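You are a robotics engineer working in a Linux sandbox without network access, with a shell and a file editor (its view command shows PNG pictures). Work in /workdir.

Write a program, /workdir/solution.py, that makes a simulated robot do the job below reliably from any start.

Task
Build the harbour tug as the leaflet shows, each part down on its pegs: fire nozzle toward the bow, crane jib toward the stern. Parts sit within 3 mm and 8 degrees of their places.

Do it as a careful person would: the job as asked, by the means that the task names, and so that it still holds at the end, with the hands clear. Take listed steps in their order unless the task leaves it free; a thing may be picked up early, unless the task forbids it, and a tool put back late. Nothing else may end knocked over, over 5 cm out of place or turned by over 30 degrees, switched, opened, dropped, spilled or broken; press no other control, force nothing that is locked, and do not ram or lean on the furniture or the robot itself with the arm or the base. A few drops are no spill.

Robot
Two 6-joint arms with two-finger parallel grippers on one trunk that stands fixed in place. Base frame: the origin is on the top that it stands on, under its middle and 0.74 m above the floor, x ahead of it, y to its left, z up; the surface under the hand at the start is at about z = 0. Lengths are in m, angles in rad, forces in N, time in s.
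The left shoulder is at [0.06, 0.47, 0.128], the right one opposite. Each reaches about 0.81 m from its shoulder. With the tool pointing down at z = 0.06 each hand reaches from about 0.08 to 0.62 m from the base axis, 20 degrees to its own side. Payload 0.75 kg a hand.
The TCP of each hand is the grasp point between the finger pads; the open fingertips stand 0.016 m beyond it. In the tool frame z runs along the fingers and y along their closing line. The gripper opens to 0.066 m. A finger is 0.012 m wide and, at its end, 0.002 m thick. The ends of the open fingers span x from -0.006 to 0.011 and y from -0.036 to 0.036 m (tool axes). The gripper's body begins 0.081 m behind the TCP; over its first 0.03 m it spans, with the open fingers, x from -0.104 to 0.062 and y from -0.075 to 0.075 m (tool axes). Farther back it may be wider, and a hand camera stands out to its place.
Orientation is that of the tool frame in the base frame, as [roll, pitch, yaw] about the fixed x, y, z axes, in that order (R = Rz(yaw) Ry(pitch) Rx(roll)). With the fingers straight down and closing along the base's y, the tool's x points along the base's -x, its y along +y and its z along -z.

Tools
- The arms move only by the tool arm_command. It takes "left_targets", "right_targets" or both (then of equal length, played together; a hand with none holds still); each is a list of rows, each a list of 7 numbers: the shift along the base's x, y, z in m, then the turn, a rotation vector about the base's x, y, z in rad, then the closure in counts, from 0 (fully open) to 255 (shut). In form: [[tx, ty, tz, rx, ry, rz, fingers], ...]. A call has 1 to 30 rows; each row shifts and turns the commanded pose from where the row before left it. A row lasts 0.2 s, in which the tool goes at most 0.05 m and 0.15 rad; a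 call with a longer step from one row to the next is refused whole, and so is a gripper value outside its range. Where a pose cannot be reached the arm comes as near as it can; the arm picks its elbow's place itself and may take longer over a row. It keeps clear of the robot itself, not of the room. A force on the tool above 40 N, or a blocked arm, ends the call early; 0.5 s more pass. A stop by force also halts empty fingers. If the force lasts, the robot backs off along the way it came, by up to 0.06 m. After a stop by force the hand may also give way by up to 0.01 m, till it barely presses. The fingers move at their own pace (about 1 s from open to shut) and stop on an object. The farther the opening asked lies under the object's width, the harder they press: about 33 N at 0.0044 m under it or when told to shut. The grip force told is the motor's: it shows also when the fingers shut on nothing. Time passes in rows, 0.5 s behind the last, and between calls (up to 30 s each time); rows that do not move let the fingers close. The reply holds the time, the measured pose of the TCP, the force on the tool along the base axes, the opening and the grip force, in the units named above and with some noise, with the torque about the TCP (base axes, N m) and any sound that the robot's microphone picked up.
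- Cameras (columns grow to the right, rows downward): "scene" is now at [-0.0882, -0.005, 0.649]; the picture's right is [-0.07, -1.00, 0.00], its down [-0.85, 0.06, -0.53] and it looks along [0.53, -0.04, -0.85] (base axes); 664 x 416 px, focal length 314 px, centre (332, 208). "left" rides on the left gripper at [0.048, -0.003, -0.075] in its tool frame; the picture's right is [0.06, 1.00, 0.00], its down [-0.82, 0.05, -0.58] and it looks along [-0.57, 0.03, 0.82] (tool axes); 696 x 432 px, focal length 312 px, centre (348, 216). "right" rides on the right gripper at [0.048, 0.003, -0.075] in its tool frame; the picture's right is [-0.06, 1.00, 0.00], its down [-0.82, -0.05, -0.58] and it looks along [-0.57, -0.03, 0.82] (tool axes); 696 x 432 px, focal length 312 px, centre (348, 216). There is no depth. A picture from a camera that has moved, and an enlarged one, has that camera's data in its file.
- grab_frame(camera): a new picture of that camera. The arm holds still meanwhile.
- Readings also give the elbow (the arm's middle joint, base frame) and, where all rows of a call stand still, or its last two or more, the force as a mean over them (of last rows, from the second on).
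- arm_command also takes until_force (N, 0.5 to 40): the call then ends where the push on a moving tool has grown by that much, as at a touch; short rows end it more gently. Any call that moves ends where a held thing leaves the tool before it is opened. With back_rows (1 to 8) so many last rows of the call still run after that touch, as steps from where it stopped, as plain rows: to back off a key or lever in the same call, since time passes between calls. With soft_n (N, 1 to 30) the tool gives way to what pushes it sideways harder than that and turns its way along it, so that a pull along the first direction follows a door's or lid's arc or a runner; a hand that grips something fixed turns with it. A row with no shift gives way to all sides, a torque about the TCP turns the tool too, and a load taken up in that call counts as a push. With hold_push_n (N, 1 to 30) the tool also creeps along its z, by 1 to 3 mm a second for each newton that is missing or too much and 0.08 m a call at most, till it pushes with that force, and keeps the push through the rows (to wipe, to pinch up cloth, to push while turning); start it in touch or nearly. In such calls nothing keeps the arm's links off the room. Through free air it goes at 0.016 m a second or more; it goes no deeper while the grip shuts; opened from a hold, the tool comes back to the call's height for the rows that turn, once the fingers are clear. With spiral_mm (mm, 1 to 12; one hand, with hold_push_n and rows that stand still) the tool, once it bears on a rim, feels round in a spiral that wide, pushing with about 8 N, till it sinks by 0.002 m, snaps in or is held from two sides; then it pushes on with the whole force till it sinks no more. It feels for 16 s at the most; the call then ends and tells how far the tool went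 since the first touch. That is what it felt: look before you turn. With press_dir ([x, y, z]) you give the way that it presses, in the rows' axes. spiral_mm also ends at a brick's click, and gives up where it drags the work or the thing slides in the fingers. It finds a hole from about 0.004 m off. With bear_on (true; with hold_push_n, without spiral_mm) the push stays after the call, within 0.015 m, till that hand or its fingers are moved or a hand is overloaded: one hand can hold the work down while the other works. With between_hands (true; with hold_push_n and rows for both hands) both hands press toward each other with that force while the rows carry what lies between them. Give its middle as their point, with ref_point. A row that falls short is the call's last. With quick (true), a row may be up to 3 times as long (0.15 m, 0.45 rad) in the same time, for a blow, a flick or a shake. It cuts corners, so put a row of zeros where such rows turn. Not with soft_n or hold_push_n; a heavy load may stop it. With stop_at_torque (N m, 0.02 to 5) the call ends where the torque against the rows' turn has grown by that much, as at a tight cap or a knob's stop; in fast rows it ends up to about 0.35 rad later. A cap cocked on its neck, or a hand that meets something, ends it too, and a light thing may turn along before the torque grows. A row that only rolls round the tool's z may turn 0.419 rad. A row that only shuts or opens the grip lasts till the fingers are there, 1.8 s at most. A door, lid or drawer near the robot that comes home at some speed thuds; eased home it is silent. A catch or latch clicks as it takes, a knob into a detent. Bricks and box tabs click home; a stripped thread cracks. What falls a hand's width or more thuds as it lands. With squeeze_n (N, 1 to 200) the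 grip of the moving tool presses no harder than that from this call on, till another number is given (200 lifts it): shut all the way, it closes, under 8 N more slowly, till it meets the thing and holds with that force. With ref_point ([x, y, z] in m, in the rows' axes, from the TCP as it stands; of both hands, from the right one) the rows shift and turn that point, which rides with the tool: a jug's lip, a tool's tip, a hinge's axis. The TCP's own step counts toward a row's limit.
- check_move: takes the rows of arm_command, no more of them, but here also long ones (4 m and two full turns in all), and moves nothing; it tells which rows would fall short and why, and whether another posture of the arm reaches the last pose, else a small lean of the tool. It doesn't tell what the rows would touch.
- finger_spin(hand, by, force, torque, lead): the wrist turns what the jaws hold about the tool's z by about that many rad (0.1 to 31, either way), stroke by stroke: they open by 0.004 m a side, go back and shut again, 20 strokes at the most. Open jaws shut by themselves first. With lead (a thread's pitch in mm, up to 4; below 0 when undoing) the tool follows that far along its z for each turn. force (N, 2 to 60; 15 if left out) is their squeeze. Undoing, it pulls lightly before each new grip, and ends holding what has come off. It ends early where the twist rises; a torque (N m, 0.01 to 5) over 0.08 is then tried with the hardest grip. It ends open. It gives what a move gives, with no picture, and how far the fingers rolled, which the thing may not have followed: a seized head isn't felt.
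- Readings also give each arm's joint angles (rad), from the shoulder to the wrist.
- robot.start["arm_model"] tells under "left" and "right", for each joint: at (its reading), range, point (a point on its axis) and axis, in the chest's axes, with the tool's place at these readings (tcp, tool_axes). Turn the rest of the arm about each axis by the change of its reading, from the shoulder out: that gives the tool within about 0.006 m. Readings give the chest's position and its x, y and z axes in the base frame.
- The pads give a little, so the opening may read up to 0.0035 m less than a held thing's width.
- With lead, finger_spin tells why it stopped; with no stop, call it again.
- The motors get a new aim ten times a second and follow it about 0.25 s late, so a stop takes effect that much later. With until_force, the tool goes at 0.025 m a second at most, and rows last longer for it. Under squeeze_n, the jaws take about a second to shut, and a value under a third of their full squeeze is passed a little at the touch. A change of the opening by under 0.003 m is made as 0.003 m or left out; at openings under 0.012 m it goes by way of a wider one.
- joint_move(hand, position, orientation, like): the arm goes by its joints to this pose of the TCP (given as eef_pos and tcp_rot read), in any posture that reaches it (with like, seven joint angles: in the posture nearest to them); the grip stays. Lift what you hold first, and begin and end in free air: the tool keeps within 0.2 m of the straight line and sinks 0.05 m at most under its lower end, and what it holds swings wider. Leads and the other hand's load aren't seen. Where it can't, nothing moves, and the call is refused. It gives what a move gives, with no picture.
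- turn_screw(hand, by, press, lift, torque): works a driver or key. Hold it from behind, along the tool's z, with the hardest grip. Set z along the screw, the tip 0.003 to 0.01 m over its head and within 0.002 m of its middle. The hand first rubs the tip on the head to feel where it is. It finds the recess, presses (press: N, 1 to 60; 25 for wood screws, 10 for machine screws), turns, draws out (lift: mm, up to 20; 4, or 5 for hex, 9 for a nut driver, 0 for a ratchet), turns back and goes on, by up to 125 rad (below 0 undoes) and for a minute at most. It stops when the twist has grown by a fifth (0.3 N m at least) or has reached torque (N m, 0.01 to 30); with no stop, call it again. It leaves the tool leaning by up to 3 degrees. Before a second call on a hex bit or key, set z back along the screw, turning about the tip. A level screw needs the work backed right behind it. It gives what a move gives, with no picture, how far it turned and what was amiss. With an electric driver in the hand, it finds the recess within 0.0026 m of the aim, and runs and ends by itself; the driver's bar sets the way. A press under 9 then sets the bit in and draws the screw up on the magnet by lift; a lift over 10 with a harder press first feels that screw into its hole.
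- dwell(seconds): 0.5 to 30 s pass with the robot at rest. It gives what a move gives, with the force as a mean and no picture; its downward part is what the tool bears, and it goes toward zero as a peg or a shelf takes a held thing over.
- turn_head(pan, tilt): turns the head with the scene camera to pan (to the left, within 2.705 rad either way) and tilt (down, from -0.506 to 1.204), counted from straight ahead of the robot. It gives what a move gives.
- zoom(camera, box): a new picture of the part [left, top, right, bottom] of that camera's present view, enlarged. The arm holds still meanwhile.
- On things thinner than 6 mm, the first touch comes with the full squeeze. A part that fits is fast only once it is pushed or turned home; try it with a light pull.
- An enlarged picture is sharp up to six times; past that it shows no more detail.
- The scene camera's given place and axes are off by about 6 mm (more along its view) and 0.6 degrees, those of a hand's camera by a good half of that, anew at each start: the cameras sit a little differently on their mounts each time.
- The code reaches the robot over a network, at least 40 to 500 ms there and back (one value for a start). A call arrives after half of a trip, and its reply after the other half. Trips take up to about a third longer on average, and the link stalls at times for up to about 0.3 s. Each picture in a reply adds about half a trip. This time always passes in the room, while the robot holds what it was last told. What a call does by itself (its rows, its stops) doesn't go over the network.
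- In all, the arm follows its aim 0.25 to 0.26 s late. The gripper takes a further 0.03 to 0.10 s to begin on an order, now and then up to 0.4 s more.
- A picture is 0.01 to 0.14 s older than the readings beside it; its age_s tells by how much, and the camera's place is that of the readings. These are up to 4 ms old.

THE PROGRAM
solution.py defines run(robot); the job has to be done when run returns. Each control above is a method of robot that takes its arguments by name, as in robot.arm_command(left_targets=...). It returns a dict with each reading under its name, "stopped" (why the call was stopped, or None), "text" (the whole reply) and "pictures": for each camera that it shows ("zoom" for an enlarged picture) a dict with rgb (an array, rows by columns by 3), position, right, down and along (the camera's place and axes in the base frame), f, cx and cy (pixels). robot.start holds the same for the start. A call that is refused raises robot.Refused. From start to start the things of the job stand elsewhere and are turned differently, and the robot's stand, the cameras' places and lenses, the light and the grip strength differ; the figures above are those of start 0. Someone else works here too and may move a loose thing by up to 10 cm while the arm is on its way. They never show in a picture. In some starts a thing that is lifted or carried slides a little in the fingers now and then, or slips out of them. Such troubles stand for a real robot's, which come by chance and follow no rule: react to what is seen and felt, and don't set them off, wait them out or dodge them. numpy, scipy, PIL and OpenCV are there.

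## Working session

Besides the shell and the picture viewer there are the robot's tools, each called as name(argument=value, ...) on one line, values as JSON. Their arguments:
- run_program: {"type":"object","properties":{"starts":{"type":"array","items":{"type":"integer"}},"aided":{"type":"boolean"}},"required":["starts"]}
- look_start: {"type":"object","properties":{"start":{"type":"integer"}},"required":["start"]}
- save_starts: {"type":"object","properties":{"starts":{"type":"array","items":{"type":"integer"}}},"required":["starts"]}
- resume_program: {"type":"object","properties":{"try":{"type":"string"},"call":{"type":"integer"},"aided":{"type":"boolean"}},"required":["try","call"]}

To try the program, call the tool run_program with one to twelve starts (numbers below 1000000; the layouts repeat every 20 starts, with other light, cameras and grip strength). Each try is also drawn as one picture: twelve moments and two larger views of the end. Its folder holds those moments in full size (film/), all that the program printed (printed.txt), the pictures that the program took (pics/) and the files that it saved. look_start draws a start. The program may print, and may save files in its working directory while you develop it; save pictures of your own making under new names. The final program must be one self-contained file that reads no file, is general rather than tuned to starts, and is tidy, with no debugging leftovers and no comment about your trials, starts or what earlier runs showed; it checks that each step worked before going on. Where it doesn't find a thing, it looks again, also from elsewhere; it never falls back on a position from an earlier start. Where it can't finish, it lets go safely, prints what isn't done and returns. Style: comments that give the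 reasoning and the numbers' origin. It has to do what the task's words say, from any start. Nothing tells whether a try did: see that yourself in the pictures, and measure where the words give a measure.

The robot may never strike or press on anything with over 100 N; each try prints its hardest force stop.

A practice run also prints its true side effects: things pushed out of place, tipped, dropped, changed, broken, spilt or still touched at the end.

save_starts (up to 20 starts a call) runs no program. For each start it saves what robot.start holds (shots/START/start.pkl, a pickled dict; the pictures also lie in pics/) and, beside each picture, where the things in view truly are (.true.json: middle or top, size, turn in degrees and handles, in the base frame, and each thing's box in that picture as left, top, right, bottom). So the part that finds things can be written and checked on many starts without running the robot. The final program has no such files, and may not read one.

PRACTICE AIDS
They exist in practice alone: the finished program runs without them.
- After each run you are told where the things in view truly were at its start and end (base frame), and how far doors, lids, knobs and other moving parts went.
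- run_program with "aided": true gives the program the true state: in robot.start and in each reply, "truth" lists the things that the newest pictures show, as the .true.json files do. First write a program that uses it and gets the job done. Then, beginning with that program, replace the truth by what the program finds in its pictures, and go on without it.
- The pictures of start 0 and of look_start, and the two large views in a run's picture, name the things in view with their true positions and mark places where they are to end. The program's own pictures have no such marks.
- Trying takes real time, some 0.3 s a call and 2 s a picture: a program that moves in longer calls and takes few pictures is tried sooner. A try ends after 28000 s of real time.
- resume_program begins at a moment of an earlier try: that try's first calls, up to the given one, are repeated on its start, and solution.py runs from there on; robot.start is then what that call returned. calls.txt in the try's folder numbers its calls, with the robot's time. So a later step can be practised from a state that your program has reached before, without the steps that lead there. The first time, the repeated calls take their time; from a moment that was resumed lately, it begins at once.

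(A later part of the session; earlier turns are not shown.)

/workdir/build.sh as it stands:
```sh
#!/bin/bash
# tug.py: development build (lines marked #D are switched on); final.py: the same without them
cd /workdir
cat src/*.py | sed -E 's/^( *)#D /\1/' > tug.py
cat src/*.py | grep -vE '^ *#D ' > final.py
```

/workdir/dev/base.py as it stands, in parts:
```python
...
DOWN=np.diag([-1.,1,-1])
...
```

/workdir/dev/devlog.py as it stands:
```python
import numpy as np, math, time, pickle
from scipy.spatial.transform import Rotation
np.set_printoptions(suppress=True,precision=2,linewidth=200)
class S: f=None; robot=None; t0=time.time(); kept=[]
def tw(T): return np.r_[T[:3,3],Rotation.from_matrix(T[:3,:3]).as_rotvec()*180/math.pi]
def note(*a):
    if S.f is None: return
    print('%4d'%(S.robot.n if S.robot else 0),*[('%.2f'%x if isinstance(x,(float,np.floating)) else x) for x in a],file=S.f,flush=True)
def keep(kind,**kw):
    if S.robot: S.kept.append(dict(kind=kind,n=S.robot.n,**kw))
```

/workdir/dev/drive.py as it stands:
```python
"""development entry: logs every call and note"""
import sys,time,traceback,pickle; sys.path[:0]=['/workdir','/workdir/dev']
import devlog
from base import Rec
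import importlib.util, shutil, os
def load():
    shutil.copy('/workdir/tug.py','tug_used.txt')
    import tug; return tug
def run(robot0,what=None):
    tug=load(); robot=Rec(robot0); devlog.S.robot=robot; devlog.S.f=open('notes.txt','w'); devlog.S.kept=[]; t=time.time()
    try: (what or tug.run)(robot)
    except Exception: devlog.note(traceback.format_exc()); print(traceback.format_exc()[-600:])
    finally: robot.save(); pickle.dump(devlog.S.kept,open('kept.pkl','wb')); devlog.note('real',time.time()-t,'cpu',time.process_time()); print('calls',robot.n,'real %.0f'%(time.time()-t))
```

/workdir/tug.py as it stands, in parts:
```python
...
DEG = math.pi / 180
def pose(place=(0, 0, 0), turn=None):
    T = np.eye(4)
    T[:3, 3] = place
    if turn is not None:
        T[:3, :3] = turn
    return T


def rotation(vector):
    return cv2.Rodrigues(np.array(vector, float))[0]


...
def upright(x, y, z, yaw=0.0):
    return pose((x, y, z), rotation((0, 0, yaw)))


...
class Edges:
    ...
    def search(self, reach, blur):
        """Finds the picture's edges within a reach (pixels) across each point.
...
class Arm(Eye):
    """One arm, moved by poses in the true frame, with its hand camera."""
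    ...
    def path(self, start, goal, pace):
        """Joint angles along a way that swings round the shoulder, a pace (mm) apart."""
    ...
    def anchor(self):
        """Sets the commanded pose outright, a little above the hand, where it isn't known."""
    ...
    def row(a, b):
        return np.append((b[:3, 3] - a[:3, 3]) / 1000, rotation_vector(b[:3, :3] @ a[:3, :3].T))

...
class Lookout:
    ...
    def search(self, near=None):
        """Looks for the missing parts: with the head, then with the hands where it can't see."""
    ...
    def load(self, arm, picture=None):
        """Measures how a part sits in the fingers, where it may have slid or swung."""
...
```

```bash
cd /workdir; cat src/00_head.py src/10_geometry.py | head -280; cat src/35_fit.py
```

```text
"""Builds the harbour tug: twenty parts, each found, picked up and set on its pegs."""

import collections
import contextlib
import copy
import dataclasses
import functools
import itertools
import math

import cv2
import numpy as np
from scipy.spatial.transform import Rotation
#D from devlog import note, tw, keep

# --------------------------------------------------------------------------
# Rigid motions. Lengths are in mm throughout; only the robot's calls use m.
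# --------------------------------------------------------------------------

UP = np.array([0.0, 0.0, 1.0])
DEG = math.pi / 180


def pose(place=(0, 0, 0), turn=None):
    T = np.eye(4)
    T[:3, 3] = place
    if turn is not None:
        T[:3, :3] = turn
    return T


def rotation(vector):
    return cv2.Rodrigues(np.array(vector, float))[0]


def rotation_vector(R):
    return Rotation.from_matrix(R).as_rotvec()


def upright(x, y, z, yaw=0.0):
    return pose((x, y, z), rotation((0, 0, yaw)))


def raised(T, height):
    return pose((0, 0, height)) @ T


def inverse(T):
    return pose(-T[:3, :3].T @ T[:3, 3], T[:3, :3].T)


def carry(T, points):
    return np.asarray(points) @ T[:3, :3].T + T[:3, 3]


def twist(step):
    """The pose for a shift and a rotation vector."""
    return pose(step[:3], rotation(step[3:]))


def untwist(T):
    return np.concatenate([T[:3, 3], rotation_vector(T[:3, :3])])


def yaw_of(T):
    return math.atan2(T[1, 0] - T[0, 1], T[0, 0] + T[1, 1])


def tilt_of(T):
    return math.acos(np.clip(T[2, 2], -1, 1))


def wrap(angle):
    return (angle + math.pi) % (2 * math.pi) - math.pi


def unit(v):
    v = np.asarray(v, float)
    return v / np.maximum(np.linalg.norm(v, axis=-1, keepdims=True), 1e-12)


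def spread(mm, degrees):
    """Covariance of a pose from its standard deviations (one, or one an axis)."""
    sigma = np.concatenate([np.ones(3) * mm, np.ones(3) * DEG * np.array(degrees)])
    return np.diag(sigma ** 2)


def adjoint(T):
    """Takes a small twist from the frame that T carries into the outer one."""
    A = np.zeros((6, 6))
    A[:3, :3] = A[3:, 3:] = T[:3, :3]
    A[:3, 3:] = np.cross(T[:3, 3], T[:3, :3].T).T
    return A


# --------------------------------------------------------------------------
# Shapes: every piece is a skin over a stack of rings.
# --------------------------------------------------------------------------

def rounded(length, width, radius, z):
    """A level ring: a rectangle whose corners are arcs of four facets."""
    if radius == 0:
        return np.array([[sx * length / 2, sy * width / 2, z]
                         for sx, sy in ((1, 1), (-1, 1), (-1, -1), (1, -1))])
    return np.array([
        [sx * (length / 2 - radius) + radius * math.cos(a),
         sy * (width / 2 - radius) + radius * math.sin(a), z]
        for k, (sx, sy) in enumerate(((1, 1), (-1, 1), (-1, -1), (1, -1)))
        for a in (k + np.arange(5) / 4) * math.pi / 2])


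def loft(paint, rings, at=(0, 0, 0)):
    """Rings are (length, width, corner radius, z), from the bottom up."""
    return paint, np.array([rounded(*ring) for ring in rings]) + at


def block(paint, length, width, z0, z1, radius=0, bevel=0, at=(0, 0, 0)):
    rings = [(length, width, radius, z0), (length, width, radius, z1 - bevel)]
    if bevel:
        rings.append((length - 2 * bevel, width - 2 * bevel,
                      radius and max(radius - bevel, 0.2), z1))
    return loft(paint, rings, at)


def lathe(paint, profile, at=(0, 0, 0), axis=(0, 0, 1), facets=16):
    """A turned piece; the profile is (radius, distance along the axis)."""
    axis = unit(axis)
    u = unit(np.cross((0, 1, 0) if abs(axis[1]) < 0.9 else (0, 0, 1), axis))
    angles = np.arange(facets)[:, None] * 2 * math.pi / facets
    circle = np.cos(angles) * u + np.sin(angles) * np.cross(axis, u)
    return paint, np.array([r * circle + h * axis + at for r, h in profile])


class Shape:
    """The edges, faces and convex solids of a list of (paint, rings) pieces.

    With `solids`, only so many of the first pieces hide what is behind them.
    """

    def __init__(self, pieces, solids=None):
        self.pieces = pieces
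        ends, sides, quads, normals, paints = [], [], [], [], []
        self.solids = []
        first = 0
        for number, (paint, rings) in enumerate(pieces):
            levels, n = rings.shape[:2]
            ahead = np.roll(rings, -1, axis=1)
            walls = np.stack([rings[:-1], ahead[:-1], ahead[1:], rings[1:]], 2)
            # Each cap is a fan of triangles, kept as quads with a double corner.
            low, high = (np.broadcast_to(r.mean(0), r.shape) for r in rings[[0, -1]])
            faces = np.concatenate([np.stack([low, low, ahead[0], rings[0]], 1)[None], walls,
                                    np.stack([rings[-1], ahead[-1], high, high], 1)[None]])
            normal = unit(np.cross(faces[:, :, 2] - faces[:, :, 0], faces[:, :, 3] - faces[:, :, 1]))
            index = first + np.arange((levels + 1) * n).reshape(levels + 1, n)
            ends += [np.stack([rings, ahead], 2), np.stack([rings[:-1], rings[1:]], 2)]
            sides += [np.stack([index[:-1], index[1:]], 2),
                      np.stack([np.roll(index, 1, axis=1), index], 2)[1:-1]]
            quads.append(faces.reshape(-1, 4, 3))
            normals.append(normal.reshape(-1, 3))
            paints += [PAINT_INDEX[paint]] * index.size
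            first += index.size
            if solids is None or number < solids:
                self._cut_into_solids(rings, faces, normal)
        self.ends = np.concatenate([e.reshape(-1, 2, 3) for e in ends])
        self.sides = np.concatenate([s.reshape(-1, 2) for s in sides])
        self.quads = np.concatenate(quads)
        self.normals = np.concatenate(normals)
        self.paints = np.array(paints)
        self.middles = self.quads.mean(1)
        a, b = self.sides.T
        self.convex = np.sum((self.middles[b] - self.middles[a]) * self.normals[a], 1) < 1e-6
        # Facets of a round piece meet at 22.5 degrees and are shaded smoothly.
        self.sharp = np.sum(self.normals[a] * self.normals[b], 1) < math.cos(27 * DEG)
        self.corners = np.concatenate([rings.reshape(-1, 3) for _, rings in pieces])
        self.low, self.high = self.corners.min(0), self.corners.max(0)
        self.middle = (self.low + self.high) / 2
        self.radius = np.linalg.norm(self.corners - self.middle, axis=1).max()

    def _cut_into_solids(self, rings, faces, normal):
        """Cuts a piece at its waists, so that each length of it is convex."""
        middle = faces[:, 0].mean(1)
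        waists = [k for k in range(1, len(rings) - 1)
                  if (middle[k + 1] - middle[k]) @ normal[k, 0] > 1e-6]
        cuts = [0] + waists + [len(rings) - 1]
        for lo, hi in zip(cuts, cuts[1:]):
            n = np.concatenate([normal[lo + 1:hi + 1].reshape(-1, 3), normal[[0, -1], 0]])
            points = rings[lo:hi + 1].reshape(-1, 3)
            centre = points.mean(0)
            self.solids.append((n, (points @ n.T).max(0), centre,
                                np.linalg.norm(points - centre, axis=1).max()))

    def hides(self, eye, points, margin=-0.05):
        """Which points lie behind or in this shape, grown by the margin.

        The default shrinks it a hair, so that it doesn't hide its own edges.
        """
        hidden = np.zeros(len(points), bool)
        rays = points - eye
        length = np.linalg.norm(rays, axis=1)
        for n, offset, centre, radius in self.solids:
            to = centre - eye
            along = np.minimum(rays @ to / length, length)
            miss = to @ to - 2 * along * (rays @ to) / length + along ** 2
            near = np.flatnonzero((miss < (radius + 2 * abs(margin)) ** 2) & ~hidden)
            if len(near):
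                rate = rays[near] @ n.T
                rate[np.abs(rate) < 1e-9] = 1e-9
                t = (offset + margin - n @ eye) / rate
                enter = np.where(rate < 0, t, 0).max(1)
                hidden[near] = enter < np.where(rate > 0, t, 1).min(1).clip(max=1)
        return hidden

    def distance(self, points):
        """How far outside the shape the points lie, at least."""
        return np.min([(points @ n.T - offset).max(1) for n, offset, _, _ in self.solids], 0)

    def cloud(self):
        """Points all over the shape: 3 mm apart on a part, more on larger things."""
        spacing = max(3, self.radius / 25)
        points = []
        for a, b, c, d in self.quads:
            s, t = (np.linspace(0, 1, 2 + int(np.linalg.norm(side, axis=1).max() / spacing))
                    for side in ((b - a, c - d), (d - a, c - b)))
            s, t = s[:, None], t[:, None, None]
            points.append(((1 - t) * (a + s * (b - a)) + t * (d + s * (c - d))).reshape(-1, 3))
        points = np.vstack(points)
        return points[np.unique((points / spacing * 1.5).round(), axis=0, return_index=True)[1]]

    def outline(self, eye, step):
        """Points, about a step apart, on the edges that face the eye.

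        Gives the points, their edges, their places along these (0 to 1), the
        face on the inner side of each, and whether they are on a silhouette.
        """
        front = np.sum((eye - self.middles) * self.normals, 1) > 0
        a, b = front[self.sides].T
        rim = (a != b) & self.convex
        edges = np.flatnonzero(rim | (a & b & self.sharp))
        span = self.ends[edges, 1] - self.ends[edges, 0]
        sight = unit(self.ends[edges, 0] - eye)
        seen = np.linalg.norm(np.cross(span, sight), axis=1)
        total = np.cumsum(seen)
        marks = np.arange(step / 2, total[-1], step)
        k = np.searchsorted(total, marks)
        share = 1 - (total[k] - marks) / seen[k]
        edge = edges[k]
        points = self.ends[edge, 0] + share[:, None] * span[k]
        face = np.where(a[edge], *self.sides[edge].T)
        return points, edge, share, face, rim[edge]

    def surface(self, eye, count):
        """About so many points, spread evenly over the faces that the eye sees."""
        q = self.quads
        area = np.linalg.norm(np.cross(q[:, 2] - q[:, 0], q[:, 3] - q[:, 1]), axis=1)
        seen = area * np.sum(unit(eye - self.middles) * self.normals, 1).clip(min=0)
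        total = np.cumsum(seen)
        k = np.arange(count) + 0.5
        face = np.searchsorted(total, k / count * total[-1])
        # The R2 low-discrepancy sequence, kept a little off the faces' borders.
        s, t = (0.1 + 0.8 * (k * c % 1)[:, None] for c in (0.7548777, 0.5698403))
        q = q[face]
        points = (1 - t) * ((1 - s) * q[:, 0] + s * q[:, 1]) + t * ((1 - s) * q[:, 3] + s * q[:, 2])
        return points, face


def edge_maps(picture, shrink):
    """For each of 12 directions, how clearly an edge crosses it at each pixel."""
    image = cv2.resize(cv2.GaussianBlur(picture.rgb, (0, 0), 0.7 / shrink), None,
                       fx=shrink, fy=shrink, interpolation=cv2.INTER_AREA)
    gx, gy = (cv2.Sobel(image, cv2.CV_32F, *d) / 8 for d in ((1, 0), (0, 1)))
    level = (image.mean(2) + 40) ** 2
    xx, xy, yy = ((a * b).sum(2) / level for a, b in ((gx, gx), (gx, gy), (gy, gy)))
    rise = [np.sqrt((xx * c * c + 2 * xy * c * s + yy * s * s).clip(min=0))
            for c, s in ((math.cos(a), math.sin(a)) for a in np.arange(12) * math.pi / 12)]
    steps = [3 * (rise[k] - rise[k - 6]).clip(min=0) for k in range(12)]
    return [g * g / (g * g + 0.2 ** 2) for g in steps]


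def slide(shape, picture, poses, reach, grain, covers=()):
    """Slides the outline at each pose over the picture, up to a reach (mm).

    The grain (mm) is the step of that search. Gives (score, pose, its number), best first.
    """
    outlines = [Edges(shape, T, picture, max(1.0, shape.radius / 40), covers) for T in poses]
    shown = [number for number, edges in enumerate(outlines) if len(edges.points) >= 10]
    if not shown:
        return [(0.0, poses[0], 0)]
    scale = np.median(outlines[shown[0]].scale)
    shrink = min(1.0, 1 / scale / grain)
    half = int(reach * shrink * scale) + 1
    maps = [np.pad(m, half + 1) for m in edge_maps(picture, shrink)]
    found = []
    for number in shown:
        T, edges = poses[number], outlines[number]
        cells = np.round((edges.pixels + 0.5) * shrink + 0.5).astype(int)
        ways = np.round(np.arctan2(*edges.out.T[::-1]) * 12 / math.pi).astype(int) % 12
        score = sum(maps[k][v:v + 2 * half + 1, u:u + 2 * half + 1]
                    for (u, v), k in zip(cells, ways)) / (len(cells) + 20)
        shift = (np.array(np.unravel_index(score.argmax(), score.shape))[::-1] - half) / shrink
        was = picture.project(carry(T, edges.points.mean(0)))
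        swing = np.cross(unit(picture.ray(was)), unit(picture.ray(was + shift)))
        found.append((float(score.max()), pose(turn=rotation(swing)) @ T, number))
    return sorted(found, key=lambda item: -item[0])


class Fit:
    """A shape's pose in a camera's frame, refined on the edges in its pictures.

    `guess` and `doubt` (a covariance in the shape's frame) are what is known
    beforehand. The search begins at `start`, taken to be good to `rough` mm.
    `quality` is the share of the outline that has an edge under it.
    """

    FINEST = 0.12   # mm; the models are about that true
    RUN = 5.0       # mm of edge that count as one measurement

    def __init__(self, shape, pictures, guess, doubt, covers=(), start=None, rough=1.0):
        self.shape, self.pictures, self.covers = shape, pictures, covers
        self.T = guess if start is None else start
        step = min(1.0, max(0.5, shape.radius / 50))
        trust = np.linalg.inv(doubt)
        rounds = max(2, math.ceil(math.log(rough / self.FINEST) / math.log(1.8)) + 1)
        for sigma in np.geomspace(rough, self.FINEST, rounds):
            views = []
            for picture in pictures:
                edges = Edges(shape, self.T, picture, step * max(1, sigma), covers)
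                if len(edges.points) >= 8:
                    width = max(sigma * np.median(edges.scale), 0.5)
                    edges.search(3 * width + 1, np.clip(0.4 * width, 0.6, 3))
                    views.append((edges, width))
            for _ in range(4):
                normal = trust.copy()
                pull = -trust @ untwist(inverse(guess) @ self.T)
                weights = [np.zeros(0)]
                for edges, width in views:
                    miss, weight = edges.match(self.T, width)
                    weights.append(weight)
                    slopes = edges.slopes(self.T)
                    # While the search is rough, it must be free to follow the edges.
                    weight = weight * step / self.RUN / width ** 2 * sigma / self.FINEST
                    normal += slopes.T @ (slopes * weight[:, None])
                    pull += slopes.T @ (weight * miss)
                self.T = self.T @ twist(np.linalg.solve(normal, pull))
        weights = np.concatenate(weights)
        self.doubt = np.linalg.inv(normal)
        self.length = len(weights) * step / len(pictures)
        self.quality = weights.sum() / (len(weights) + 10)


def locate(shape, picture, poses, doubt, reach, covers):
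    """The fit of a part that is near the first pose, or near one of the others."""
    start = slide(shape, picture, poses, reach, 0.45, covers)[0][1]
    return Fit(shape, [picture], poses[0], doubt, covers, start)
```

```bash
cd /workdir; cat > dev/exp7.py <<'E'
import sys; sys.path[:0]=['/workdir','/workdir/dev']
import drive, pickle, re
def what(robot):
    import tug
    from tug import np,math,Arm,upright,DOWN,pose,rotation,DEG,itertools,twist
    arm=Arm(robot,'right'); arm.anchor()
    print(robot.start['arm_model']['right'])
    out=[]
    def probe(head,leandir,lean,roll,z):
        H=upright(*arm.shoulder[:2],0,head*DEG)
        def T(r,zz): 
            return H@pose((r,0,zz),rotation((0,0,leandir*DEG))@rotation((0,lean*DEG,0))@rotation((0,0,(roll-leandir)*DEG)))@DOWN
        rs=np.arange(260,79,-7.5)
        aims=[arm.aim,H@upright(330,0,150)@DOWN,H@upright(330,0,120,roll*DEG/2)@DOWN,T(300,80),T(280,z)]+[T(r,z) for r in rs]
        rows=[arm.row(a,b).tolist()+[170] for a,b in zip(aims,aims[1:])]
        t=robot.check_move(right_targets=rows)['text']
        out.append(dict(head=head,leandir=leandir,lean=lean,roll=roll,z=z,text=t,aims=aims))
    for roll in (0,45,90,135,165,-45,-90,-135):
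        probe(60,0,0,roll,19)
        for lean in (15,30,42):
            for d in (0,45,90,-45,-90,180):
                if d==180 and lean>15: continue
                probe(60,d,lean,roll,19)
    for head in (-120,-90,-45,0,30,90,110,130):
        for roll in (0,90): probe(head,0,0,roll,19)
    for z in (5,40,60,80,120,160,200):
        for roll in (0,90): probe(60,0,0,roll,z)
    pickle.dump(out,open('probe.pkl','wb'))
def run(robot): drive.run(robot,what)
E
cat > solution.py <<'E'
import sys; sys.path[:0]=['/workdir','/workdir/dev']
from exp7 import run
E
./build.sh
```

```text
(no output)
```

run_program(starts=[20])

```text
start 20: the program ran to its end; ended at 46 s after 167 calls; force stops 0; side effects: none; picture: runs/018_start20/film.png
truly, at the start (base frame, m): tug hull middle [0.201, -0.052, 0.037], turned -103.0 degrees; deckhouse middle [0.417, 0.39, 0.017], turned -70.0 degrees; towing winch middle [0.273, -0.347, 0.015], turned 118.0 degrees; towing post middle [0.199, 0.285, 0.014], turned -139.0 degrees; deck hatch middle [0.373, -0.239, 0.006], turned 98.0 degrees; anchor windlass middle [0.227, 0.231, 0.012], turned -41.0 degrees; capstan middle [0.358, -0.392, 0.011], turned -45.0 degrees; bollard middle [0.22, 0.411, 0.01], turned -146.0 degrees; bollard middle [0.423, -0.163, 0.01], turned 164.0 degrees; life raft middle [0.105, -0.34, 0.011], turned -79.0 degrees; life raft middle [0.398, 0.215, 0.011], turned 126.0 degrees; lifeboat middle [0.303, -0.417, 0.012], turned 125.0 degrees; crane post middle [0.047, 0.095, 0.022], turned 138.0 degrees; crane jib middle [0.295, 0.425, 0.012], turned 39.0 degrees; smoke stack middle [0.28, 0.185, 0.02], turned 48.0 degrees; smoke stack middle [0.349, -0.311, 0.02], turned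 -131.0 degrees
truly, at the end (base frame, m): tug hull middle [0.201, -0.052, 0.037], turned -103.0 degrees; deckhouse middle [0.417, 0.39, 0.017], turned -70.0 degrees; towing winch middle [0.273, -0.347, 0.015], turned 118.0 degrees; towing post middle [0.199, 0.285, 0.014], turned -139.0 degrees; deck hatch middle [0.373, -0.239, 0.006], turned 98.0 degrees; anchor windlass middle [0.227, 0.231, 0.012], turned -41.0 degrees; capstan middle [0.358, -0.392, 0.011], turned -45.0 degrees; bollard middle [0.22, 0.411, 0.01], turned -146.0 degrees; bollard middle [0.423, -0.163, 0.01], turned 164.0 degrees; life raft middle [0.105, -0.34, 0.011], turned -79.0 degrees; life raft middle [0.398, 0.215, 0.011], turned 126.0 degrees; lifeboat middle [0.303, -0.417, 0.012], turned 125.0 degrees; crane post middle [0.047, 0.095, 0.022], turned 138.0 degrees; crane jib middle [0.295, 0.425, 0.012], turned 39.0 degrees; smoke stack middle [0.28, 0.185, 0.02], turned 48.0 degrees; smoke stack middle [0.349, -0.311, 0.02], turned -131.0 degrees
{'at': [0.64176, -0.13404, 0.0, 1.41197, -0.00052, 1.8771, 0.63879], 'range': [[-3.05433, 3.05433], [-1.81514, 1.22173], [0.0, 0.0], [0.03491, 3.10669], [-3.05433, 3.05433], [-1.8326, 2.19911], [-3.05433, 3.05433]], 'point': [[0.06, -0.47, -0.048], [0.06, -0.47, 0.0], [0.06, -0.47, 0.0], [0.0752, -0.4587, 0.3053], [0.2286, -0.344, 0.363], [0.3053, -0.2867, 0.3919], [0.3042, -0.2876, 0.2872]], 'axis': [[0.0, 0.0, 1.0], [-0.5986, 0.801, 0.0], [0.0, 0.0, 0.0], [-0.5986, 0.801, 0.0], [0.767, 0.5731, 0.2886], [-0.5985, 0.8012, -0.0006], [-0.0105, -0.0085, -0.9999]], 'slides': [False, False, False, False, False, False, False], 'tcp': [0.3033, -0.2884, 0.1922], 'tool_axes': [[-1.0, -0.002, 0.0097], [-0.002, 1.0, -0.0085], [-0.0097, -0.0085, -0.9999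]]}
calls 167 real 61
```

```bash
cd /workdir; cat > /tmp/a.py <<'E'
import pickle,numpy as np,re
P=pickle.load(open('runs/018_start20/probe.pkl','rb'))
rs=np.r_[0,0,0,300,280,np.arange(260,79,-7.5)]
for p in P:
    m=re.search(r'row ([\d, ]+) \(row (\d+): ([^;]*);',p['text'])
    if m:
        rows=[int(x) for x in m.group(1).split(',')]
        print(p['head'],'dir',p['leandir'],'lean',p['lean'],'roll',p['roll'],'z',p['z'],'first r',rs[rows[0]],len(rows),m.group(3)[:40])
    else: print(p['head'],p['leandir'],p['lean'],p['roll'],p['z'],p['text'][:100])
E
./py /tmp/a.py
```

```text
60 dir 0 lean 0 roll 0 z 19 first r 132.5 8 the arm would meet the robot's body
60 dir 0 lean 15 roll 0 z 19 first r 117.5 6 the arm would meet the robot's body
60 dir 45 lean 15 roll 0 z 19 first r 125.0 7 the arm would meet the robot's body
60 dir 90 lean 15 roll 0 z 19 first r 147.5 10 the arm would meet the robot's body
60 dir -45 lean 15 roll 0 z 19 first r 117.5 6 the arm would meet the robot's body
60 dir -90 lean 15 roll 0 z 19 first r 125.0 7 the arm would meet the robot's body
60 dir 180 lean 15 roll 0 z 19 first r 185.0 15 the arm would meet the robot's body
60 dir 0 lean 30 roll 0 z 19 first r 110.0 5 the arm would meet the robot's body
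60 dir 45 lean 30 roll 0 z 19 first r 117.5 6 the arm would meet the robot's body
60 dir 90 lean 30 roll 0 z 19 first r 147.5 10 the arm would meet the robot's body
60 dir -45 lean 30 roll 0 z 19 first r 110.0 5 the arm would meet the robot's body
60 dir -90 lean 30 roll 0 z 19 first r 162.5 12 the arm would meet the robot's body
60 dir 0 lean 42 roll 0 z 19 first r 110.0 5 the arm would meet the robot's body
60 dir 45 lean 42 roll 0 z 19 first r 117.5 6 the arm would meet the robot's body
60 dir 90 lean 42 roll 0 z 19 first r 147.5 10 the arm would meet the robot's body
60 dir -45 lean 42 roll 0 z 19 first r 102.5 4 the arm would meet the robot's body
60 dir -90 lean 42 roll 0 z 19 first r 162.5 12 the arm would meet the robot's body
60 dir 0 lean 0 roll 45 z 19 first r 155.0 11 the arm would meet the robot's body
60 dir 0 lean 15 roll 45 z 19 first r 140.0 9 the arm would meet the robot's body
60 dir 45 lean 15 roll 45 z 19 first r 140.0 9 the arm would meet the robot's body
60 dir 90 lean 15 roll 45 z 19 first r 155.0 11 the arm would meet the robot's body
60 dir -45 lean 15 roll 45 z 19 first r 147.5 10 the arm would meet the robot's body
60 dir -90 lean 15 roll 45 z 19 first r 162.5 12 the arm would meet the robot's body
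60 dir 180 lean 15 roll 45 z 19 first r 177.5 14 the arm would meet the robot's body
60 dir 0 lean 30 roll 45 z 19 first r 125.0 7 the arm would meet the robot's body
60 dir 45 lean 30 roll 45 z 19 first r 132.5 8 the arm would meet the robot's body
60 dir 90 lean 30 roll 45 z 19 first r 155.0 11 the arm would meet the robot's body
60 dir -45 lean 30 roll 45 z 19 first r 140.0 9 the arm would meet the robot's body
60 dir -90 lean 30 roll 45 z 19 first r 170.0 13 the arm would meet the robot's body
60 dir 0 lean 42 roll 45 z 19 first r 125.0 7 the arm would meet the robot's body
60 dir 45 lean 42 roll 45 z 19 first r 125.0 7 the arm would meet the robot's body
60 dir 90 lean 42 roll 45 z 19 first r 147.5 10 the arm would meet the robot's body
60 dir -45 lean 42 roll 45 z 19 first r 132.5 8 the arm would meet the robot's body
60 dir -90 lean 42 roll 45 z 19 first r 170.0 13 the arm would meet the robot's body
60 dir 0 lean 0 roll 90 z 19 first r 170.0 13 the arm would meet the robot's body
60 dir 0 lean 15 roll 90 z 19 first r 155.0 11 the arm would meet the robot's body
60 dir 45 lean 15 roll 90 z 19 first r 155.0 11 the arm would meet the robot's body
60 dir 90 lean 15 roll 90 z 19 first r 170.0 13 the arm would meet the robot's body
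60 dir -45 lean 15 roll 90 z 19 first r 155.0 11 the arm would meet the robot's body
60 dir -90 lean 15 roll 90 z 19 first r 170.0 13 the arm would meet the robot's body
60 dir 180 lean 15 roll 90 z 19 first r 200.0 17 the arm would meet the robot's body
60 dir 0 lean 30 roll 90 z 19 first r 147.5 10 the arm would meet the robot's body
60 dir 45 lean 30 roll 90 z 19 first r 147.5 10 the arm would meet the robot's body
60 dir 90 lean 30 roll 90 z 19 first r 162.5 12 the arm would meet the robot's body
60 dir -45 lean 30 roll 90 z 19 first r 147.5 10 the arm would meet the robot's body
60 dir -90 lean 30 roll 90 z 19 first r 177.5 14 the arm would meet the robot's body
60 dir 0 lean 42 roll 90 z 19 first r 140.0 9 the arm would meet the robot's body
60 dir 45 lean 42 roll 90 z 19 first r 140.0 9 the arm would meet the robot's body
60 dir 90 lean 42 roll 90 z 19 first r 162.5 12 the arm would meet the robot's body
60 dir -45 lean 42 roll 90 z 19 first r 147.5 10 the arm would meet the robot's body
60 dir -90 lean 42 roll 90 z 19 first r 177.5 14 the arm would meet the robot's body
60 dir 0 lean 0 roll 135 z 19 first r 170.0 13 the arm would meet the robot's body
60 dir 0 lean 15 roll 135 z 19 first r 155.0 11 the arm would meet the robot's body
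60 dir 45 lean 15 roll 135 z 19 first r 155.0 11 the arm would meet the robot's body
60 dir 90 lean 15 roll 135 z 19 first r 170.0 13 the arm would meet the robot's body
60 dir -45 lean 15 roll 135 z 19 first r 155.0 11 the arm would meet the robot's body
60 dir -90 lean 15 roll 135 z 19 first r 170.0 13 the arm would meet the robot's body
60 dir 180 lean 15 roll 135 z 19 first r 192.5 16 the arm would meet the robot's body
60 dir 0 lean 30 roll 135 z 19 first r 140.0 9 the arm would meet the robot's body
60 dir 45 lean 30 roll 135 z 19 first r 140.0 9 the arm would meet the robot's body
60 dir 90 lean 30 roll 135 z 19 first r 162.5 12 the arm would meet the robot's body
60 dir -45 lean 30 roll 135 z 19 first r 147.5 10 the arm would meet the robot's body
60 dir -90 lean 30 roll 135 z 19 first r 280.0 26 joint 6 at its end (1 is at the shoulder
60 dir 0 lean 42 roll 135 z 19 first r 132.5 8 the arm would meet the robot's body
60 dir 45 lean 42 roll 135 z 19 first r 132.5 8 the arm would meet the robot's body
60 dir 90 lean 42 roll 135 z 19 first r 155.0 11 the arm would meet the robot's body
60 dir -45 lean 42 roll 135 z 19 first r 140.0 9 the arm would meet the robot's body
60 dir -90 lean 42 roll 135 z 19 first r 280.0 26 joint 6 at its end (1 is at the shoulder
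60 dir 0 lean 0 roll 165 z 19 first r 155.0 11 the arm would meet the robot's body
60 dir 0 lean 15 roll 165 z 19 first r 132.5 8 the arm would meet the robot's body
60 dir 45 lean 15 roll 165 z 19 first r 132.5 8 the arm would meet the robot's body
60 dir 90 lean 15 roll 165 z 19 first r 155.0 11 the arm would meet the robot's body
60 dir -45 lean 15 roll 165 z 19 first r 280.0 26 joint 6 at its end (1 is at the shoulder
60 dir -90 lean 15 roll 165 z 19 first r 300.0 27 joint 6 at its end (1 is at the shoulder
60 dir 180 lean 15 roll 165 z 19 first r 222.5 20 the arm would meet the robot's body
60 dir 0 lean 30 roll 165 z 19 first r 117.5 6 the arm would meet the robot's body
60 dir 45 lean 30 roll 165 z 19 first r 125.0 7 the arm would meet the robot's body
60 dir 90 lean 30 roll 165 z 19 first r 177.5 14 the arm would meet the robot's body
60 dir -45 lean 30 roll 165 z 19 first r 300.0 27 joint 6 at its end (1 is at the shoulder
60 dir -90 lean 30 roll 165 z 19 first r 300.0 27 joint 6 at its end (1 is at the shoulder
60 dir 0 lean 42 roll 165 z 19 first r 117.5 6 the arm would meet the robot's body
60 dir 45 lean 42 roll 165 z 19 first r 117.5 6 the arm would meet the robot's body
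60 dir 90 lean 42 roll 165 z 19 first r 185.0 15 the arm would meet the robot's body
60 dir -45 lean 42 roll 165 z 19 first r 300.0 27 joint 6 at its end (1 is at the shoulder
60 dir -90 lean 42 roll 165 z 19 first r 300.0 27 joint 6 at its end (1 is at the shoulder
60 dir 0 lean 0 roll -45 z 19 first r 170.0 13 the arm would meet the robot's body
60 dir 0 lean 15 roll -45 z 19 first r 155.0 11 the arm would meet the robot's body
60 dir 45 lean 15 roll -45 z 19 first r 155.0 11 the arm would meet the robot's body
60 dir 90 lean 15 roll -45 z 19 first r 170.0 13 the arm would meet the robot's body
60 dir -45 lean 15 roll -45 z 19 first r 155.0 11 the arm would meet the robot's body
60 dir -90 lean 15 roll -45 z 19 first r 170.0 13 the arm would meet the robot's body
60 dir 180 lean 15 roll -45 z 19 first r 185.0 15 the arm would meet the robot's body
60 dir 0 lean 30 roll -45 z 19 first r 140.0 9 the arm would meet the robot's body
60 dir 45 lean 30 roll -45 z 19 first r 140.0 9 the arm would meet the robot's body
60 dir 90 lean 30 roll -45 z 19 first r 162.5 12 the arm would meet the robot's body
60 dir -45 lean 30 roll -45 z 19 first r 147.5 10 the arm would meet the robot's body
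60 dir -90 lean 30 roll -45 z 19 first r 162.5 12 the arm would meet the robot's body
60 dir 0 lean 42 roll -45 z 19 first r 140.0 9 the arm would meet the robot's body
60 dir 45 lean 42 roll -45 z 19 first r 140.0 9 the arm would meet the robot's body
60 dir 90 lean 42 roll -45 z 19 first r 162.5 12 the arm would meet the robot's body
60 dir -45 lean 42 roll -45 z 19 first r 140.0 9 the arm would meet the robot's body
60 dir -90 lean 42 roll -45 z 19 first r 162.5 12 the arm would meet the robot's body
60 dir 0 lean 0 roll -90 z 19 first r 170.0 13 the arm would meet the robot's body
60 dir 0 lean 15 roll -90 z 19 first r 155.0 11 the arm would meet the robot's body
60 dir 45 lean 15 roll -90 z 19 first r 155.0 11 the arm would meet the robot's body
60 dir 90 lean 15 roll -90 z 19 first r 170.0 13 the arm would meet the robot's body
60 dir -45 lean 15 roll -90 z 19 first r 155.0 11 the arm would meet the robot's body
60 dir -90 lean 15 roll -90 z 19 first r 170.0 13 the arm would meet the robot's body
60 dir 180 lean 15 roll -90 z 19 first r 200.0 17 the arm would meet the robot's body
60 dir 0 lean 30 roll -90 z 19 first r 140.0 9 the arm would meet the robot's body
60 dir 45 lean 30 roll -90 z 19 first r 147.5 10 the arm would meet the robot's body
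60 dir 90 lean 30 roll -90 z 19 first r 162.5 12 the arm would meet the robot's body
60 dir -45 lean 30 roll -90 z 19 first r 147.5 10 the arm would meet the robot's body
60 dir -90 lean 30 roll -90 z 19 first r 177.5 14 the arm would meet the robot's body
60 dir 0 lean 42 roll -90 z 19 first r 140.0 9 the arm would meet the robot's body
60 dir 45 lean 42 roll -90 z 19 first r 140.0 9 the arm would meet the robot's body
60 dir 90 lean 42 roll -90 z 19 first r 162.5 12 the arm would meet the robot's body
60 dir -45 lean 42 roll -90 z 19 first r 147.5 10 the arm would meet the robot's body
60 dir -90 lean 42 roll -90 z 19 first r 177.5 14 the arm would meet the robot's body
60 dir 0 lean 0 roll -135 z 19 first r 155.0 11 the arm would meet the robot's body
60 dir 0 lean 15 roll -135 z 19 first r 140.0 9 the arm would meet the robot's body
60 dir 45 lean 15 roll -135 z 19 first r 140.0 9 the arm would meet the robot's body
60 dir 90 lean 15 roll -135 z 19 first r 155.0 11 the arm would meet the robot's body
60 dir -45 lean 15 roll -135 z 19 first r 147.5 10 the arm would meet the robot's body
60 dir -90 lean 15 roll -135 z 19 first r 162.5 12 the arm would meet the robot's body
60 dir 180 lean 15 roll -135 z 19 first r 177.5 14 the arm would meet the robot's body
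60 dir 0 lean 30 roll -135 z 19 first r 125.0 7 the arm would meet the robot's body
60 dir 45 lean 30 roll -135 z 19 first r 132.5 8 the arm would meet the robot's body
60 dir 90 lean 30 roll -135 z 19 first r 280.0 26 joint 6 at its end (1 is at the shoulder
60 dir -45 lean 30 roll -135 z 19 first r 140.0 9 the arm would meet the robot's body
60 dir -90 lean 30 roll -135 z 19 first r 170.0 13 the arm would meet the robot's body
60 dir 0 lean 42 roll -135 z 19 first r 117.5 6 the arm would meet the robot's body
60 dir 45 lean 42 roll -135 z 19 first r 125.0 7 the arm would meet the robot's body
60 dir 90 lean 42 roll -135 z 19 first r 280.0 26 joint 6 at its end (1 is at the shoulder
60 dir -45 lean 42 roll -135 z 19 first r 132.5 8 the arm would meet the robot's body
60 dir -90 lean 42 roll -135 z 19 first r 170.0 13 the arm would meet the robot's body
-120 dir 0 lean 0 roll 0 z 19 first r 155.0 9 the arm would meet the robot's body
-120 dir 0 lean 0 roll 90 z 19 first r 170.0 13 the arm would meet the robot's body
-90 dir 0 lean 0 roll 0 z 19 first r 140.0 9 the arm would meet the robot's body
-90 dir 0 lean 0 roll 90 z 19 first r 162.5 12 the arm would meet the robot's body
-45 dir 0 lean 0 roll 0 z 19 first r 132.5 8 the arm would meet the robot's body
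-45 dir 0 lean 0 roll 90 z 19 first r 170.0 13 the arm would meet the robot's body
0 dir 0 lean 0 roll 0 z 19 first r 132.5 8 the arm would meet the robot's body
0 dir 0 lean 0 roll 90 z 19 first r 162.5 12 the arm would meet the robot's body
30 dir 0 lean 0 roll 0 z 19 first r 132.5 8 the arm would meet the robot's body
30 dir 0 lean 0 roll 90 z 19 first r 170.0 13 the arm would meet the robot's body
90 dir 0 lean 0 roll 0 z 19 first r 132.5 8 the arm would meet the robot's body
90 dir 0 lean 0 roll 90 z 19 first r 162.5 12 the arm would meet the robot's body
110 dir 0 lean 0 roll 0 z 19 first r 125.0 7 the arm would meet the robot's body
110 dir 0 lean 0 roll 90 z 19 first r 170.0 13 the arm would meet the robot's body
130 dir 0 lean 0 roll 0 z 19 first r 162.5 12 the arm would meet the robot's body
130 dir 0 lean 0 roll 90 z 19 first r 170.0 13 the arm would meet the robot's body
60 dir 0 lean 0 roll 0 z 5 first r 162.5 12 the arm would meet the robot's body
60 dir 0 lean 0 roll 90 z 5 first r 185.0 15 the arm would meet the robot's body
60 dir 0 lean 0 roll 0 z 40 first r 125.0 7 the arm would meet the robot's body
60 dir 0 lean 0 roll 90 z 40 first r 162.5 12 the arm would meet the robot's body
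60 dir 0 lean 0 roll 0 z 60 first r 125.0 7 the arm would meet the robot's body
60 dir 0 lean 0 roll 90 z 60 first r 162.5 12 the arm would meet the robot's body
60 dir 0 lean 0 roll 0 z 80 first r 117.5 6 the arm would meet the robot's body
60 dir 0 lean 0 roll 90 z 80 first r 147.5 10 the arm would meet the robot's body
60 0 0 0 120 every row is in reach
60 dir 0 lean 0 roll 90 z 120 first r 95.0 3 the arm would meet the robot's body
60 0 0 0 160 every row is in reach
60 0 0 90 160 every row is in reach
60 0 0 0 200 every row is in reach
60 0 0 90 200 every row is in reach
```

```bash
cd /workdir; ls shots | head -30; ls shots/0 shots/0/pics; cat > /tmp/a.py <<'E'
import json,glob,numpy as np
for s in range(20):
    things={}
    for f in glob.glob(f'shots/{s}/pics/*.true.json'):
        d=json.load(open(f))
        for t in (d if isinstance(d,list) else d['things']):
            p=t.get('middle') or t.get('top')
            things[(t['name'],round(p[0],3),round(p[1],3))]=t
    rows=[]
    for (n,x,y),t in things.items():
        r=[np.hypot(x*1000-60,y*1000-470*k) for k in (1,-1)]
        rows.append((min(r),n,x,y,t.get('turned',t.get('turn'))))
    rows.sort()
    print(s,len(things),[(int(r),n,x,y) for r,n,x,y,_ in rows if r<185], 'far',[(int(r),n) for r,n,x,y,_ in rows if r>520])
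print(t)
E
./py /tmp/a.py
```

```text
0
1
10
11
12
13
14
15
16
17
18
19
2
3
4
5
6
7
8
9
shots/0:
pics
start.pkl

shots/0/pics:
000_left.json
000_left.png
000_left.true.json
000_right.json
000_right.png
000_right.true.json
000_scene.json
000_scene.png
000_scene.true.jsonTraceback (most recent call last):
  File "/tmp/a.py", line 8, in <module>
    things[(t['name'],round(p[0],3),round(p[1],3))]=t
                            ~^^^
TypeError: 'NoneType' object is not subscriptable
```

```bash
cd /workdir; head -c 900 shots/0/pics/000_scene.true.json; ls tools dev runs
```

```text
{"time_s": 0.0, "things": [{"name": "tug hull", "centre": [0.201, -0.052, 0.037], "size": [0.38, 0.132, 0.073], "yaw": -103.0, "tilt": 0, "foot_top_z": [0.0, 0.073], "box": [255, 199, 441, 281]}, {"name": "deckhouse", "centre": [0.417, 0.391, 0.017], "size": [0.13, 0.052, 0.033], "yaw": -70.0, "tilt": 0, "foot_top_z": [0.0, 0.033], "box": [133, 161, 193, 198]}, {"name": "towing winch", "centre": [0.273, -0.347, 0.015], "size": [0.028, 0.044, 0.03], "yaw": 118.0, "tilt": 0, "foot_top_z": [0.0, 0.03], "box": [456, 199, 480, 222]}, {"name": "towing post", "centre": [0.198, 0.285, 0.014], "size": [0.015, 0.038, 0.028], "yaw": -139.0, "tilt": 0, "foot_top_z": [0.0, 0.028], "box": [181, 249, 203, 267]}, {"name": "deck hatch", "centre": [0.373, -0.239, 0.006], "size": [0.026, 0.032, 0.012], "yaw": 98.0, "tilt": 0, "foot_top_z": [0.0, 0.012], "box": [406, 173, 421, 187]}, {"name": "anchor windladev:
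__pycache__
an1.py
an2.py
an3.py
an4.py
base.py
blob1.py
card1.py
col1.py
devlog.py
drive.py
exp1.py
exp2.py
exp3.py
exp4.py
exp5.py
exp6.py
exp7.py
finger.txt
fit1.py
fit2.py
fit3.py
fit4.py
fitmodel.py
hull0.txt
hull1.txt
hull2.txt
hull3.txt
kin.py
lag.py
models0.txt
models1.txt
models1a.txt
models2.txt
models3.txt
replay.py
scan1.py
scan2.py
survey.pkl
sv.py
sv2.py
sv3.py
t1.py
t2.py
t3.py
t4.py
t5.py
views1.pkl
views3.pkl

runs:
002_start1
003_start6
004_start6
005_start6
006_start6
007_start6
008_start6
009_start6
010_start6
011_start6
012_start21
013_start20
013_start25
013_start28
013_start33
013_start36
013_start38
014_start36
015_start20
016_start20
017_start20
018_start20

tools:
mont.py
```

```bash
cd /workdir; cat > /tmp/a.py <<'E'
import json,glob,numpy as np
for s in range(20):
    things={}
    for f in glob.glob(f'shots/{s}/pics/*.true.json'):
        for t in json.load(open(f))['things']:
            p=t['centre']
            things[(t['name'],round(p[0],3),round(p[1],3))]=t
    rows=[]
    for (n,x,y),t in things.items():
        r=[np.hypot(x*1000-60,y*1000-470*k) for k in (1,-1)]
        rows.append((min(r),n,x,y,t['yaw']))
    rows.sort()
    print(s,len(things),[(int(r),n,x,y) for r,n,x,y,_ in rows if r<185], 'far',[(int(r),n) for r,n,x,y,_ in rows if r>520])
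E
./py /tmp/a.py
```

```text
0 16 [(137, 'life raft', 0.105, -0.34), (170, 'bollard', 0.22, 0.411)] far []
1 16 [(134, 'bollard', 0.178, -0.405)] far [(632, 'towing post')]
2 16 [] far [(532, 'bollard')]
3 16 [(154, 'capstan', 0.144, -0.34)] far [(539, 'smoke stack'), (558, 'crane jib'), (589, 'anchor windlass')]
4 16 [(139, 'lifeboat', 0.18, -0.541)] far [(533, 'bollard'), (559, 'bollard'), (574, 'smoke stack'), (578, 'deck hatch'), (595, 'towing post')]
5 16 [(137, 'smoke stack', 0.139, 0.357)] far [(520, 'anchor windlass'), (595, 'crane jib')]
6 16 [(126, 'smoke stack', 0.081, 0.345)] far []
7 16 [] far [(576, 'anchor windlass')]
8 16 [(138, 'crane post', 0.12, 0.345), (140, 'deck hatch', 0.185, -0.406), (162, 'lifeboat', 0.046, -0.308), (180, 'towing post', 0.188, 0.343)] far []
9 16 [] far [(520, 'smoke stack'), (561, 'crane post')]
10 16 [(162, 'bollard', 0.222, -0.466)] far [(566, 'towing post'), (605, 'life raft'), (615, 'lifeboat')]
11 16 [(146, 'deck hatch', 0.132, -0.598)] far [(569, 'deckhouse')]
12 16 [(162, 'bollard', 0.124, -0.321)] far [(534, 'deckhouse'), (542, 'crane post')]
13 16 [(133, 'lifeboat', 0.095, -0.341), (178, 'towing winch', 0.182, -0.6)] far [(542, 'deckhouse'), (593, 'anchor windlass')]
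14 16 [] far [(530, 'deck hatch'), (585, 'anchor windlass')]
15 16 [(129, 'smoke stack', 0.11, -0.351), (134, 'life raft', 0.189, 0.431)] far [(545, 'smoke stack'), (552, 'anchor windlass'), (583, 'bollard')]
16 16 [] far [(534, 'deckhouse'), (548, 'crane jib')]
17 16 [(127, 'life raft', 0.083, 0.345), (176, 'towing post', 0.185, 0.345)] far [(566, 'crane jib'), (596, 'anchor windlass')]
18 16 [(182, 'smoke stack', 0.202, -0.356)] far [(544, 'towing post'), (601, 'smoke stack')]
19 16 [(180, 'life raft', 0.238, -0.499)] far []
```

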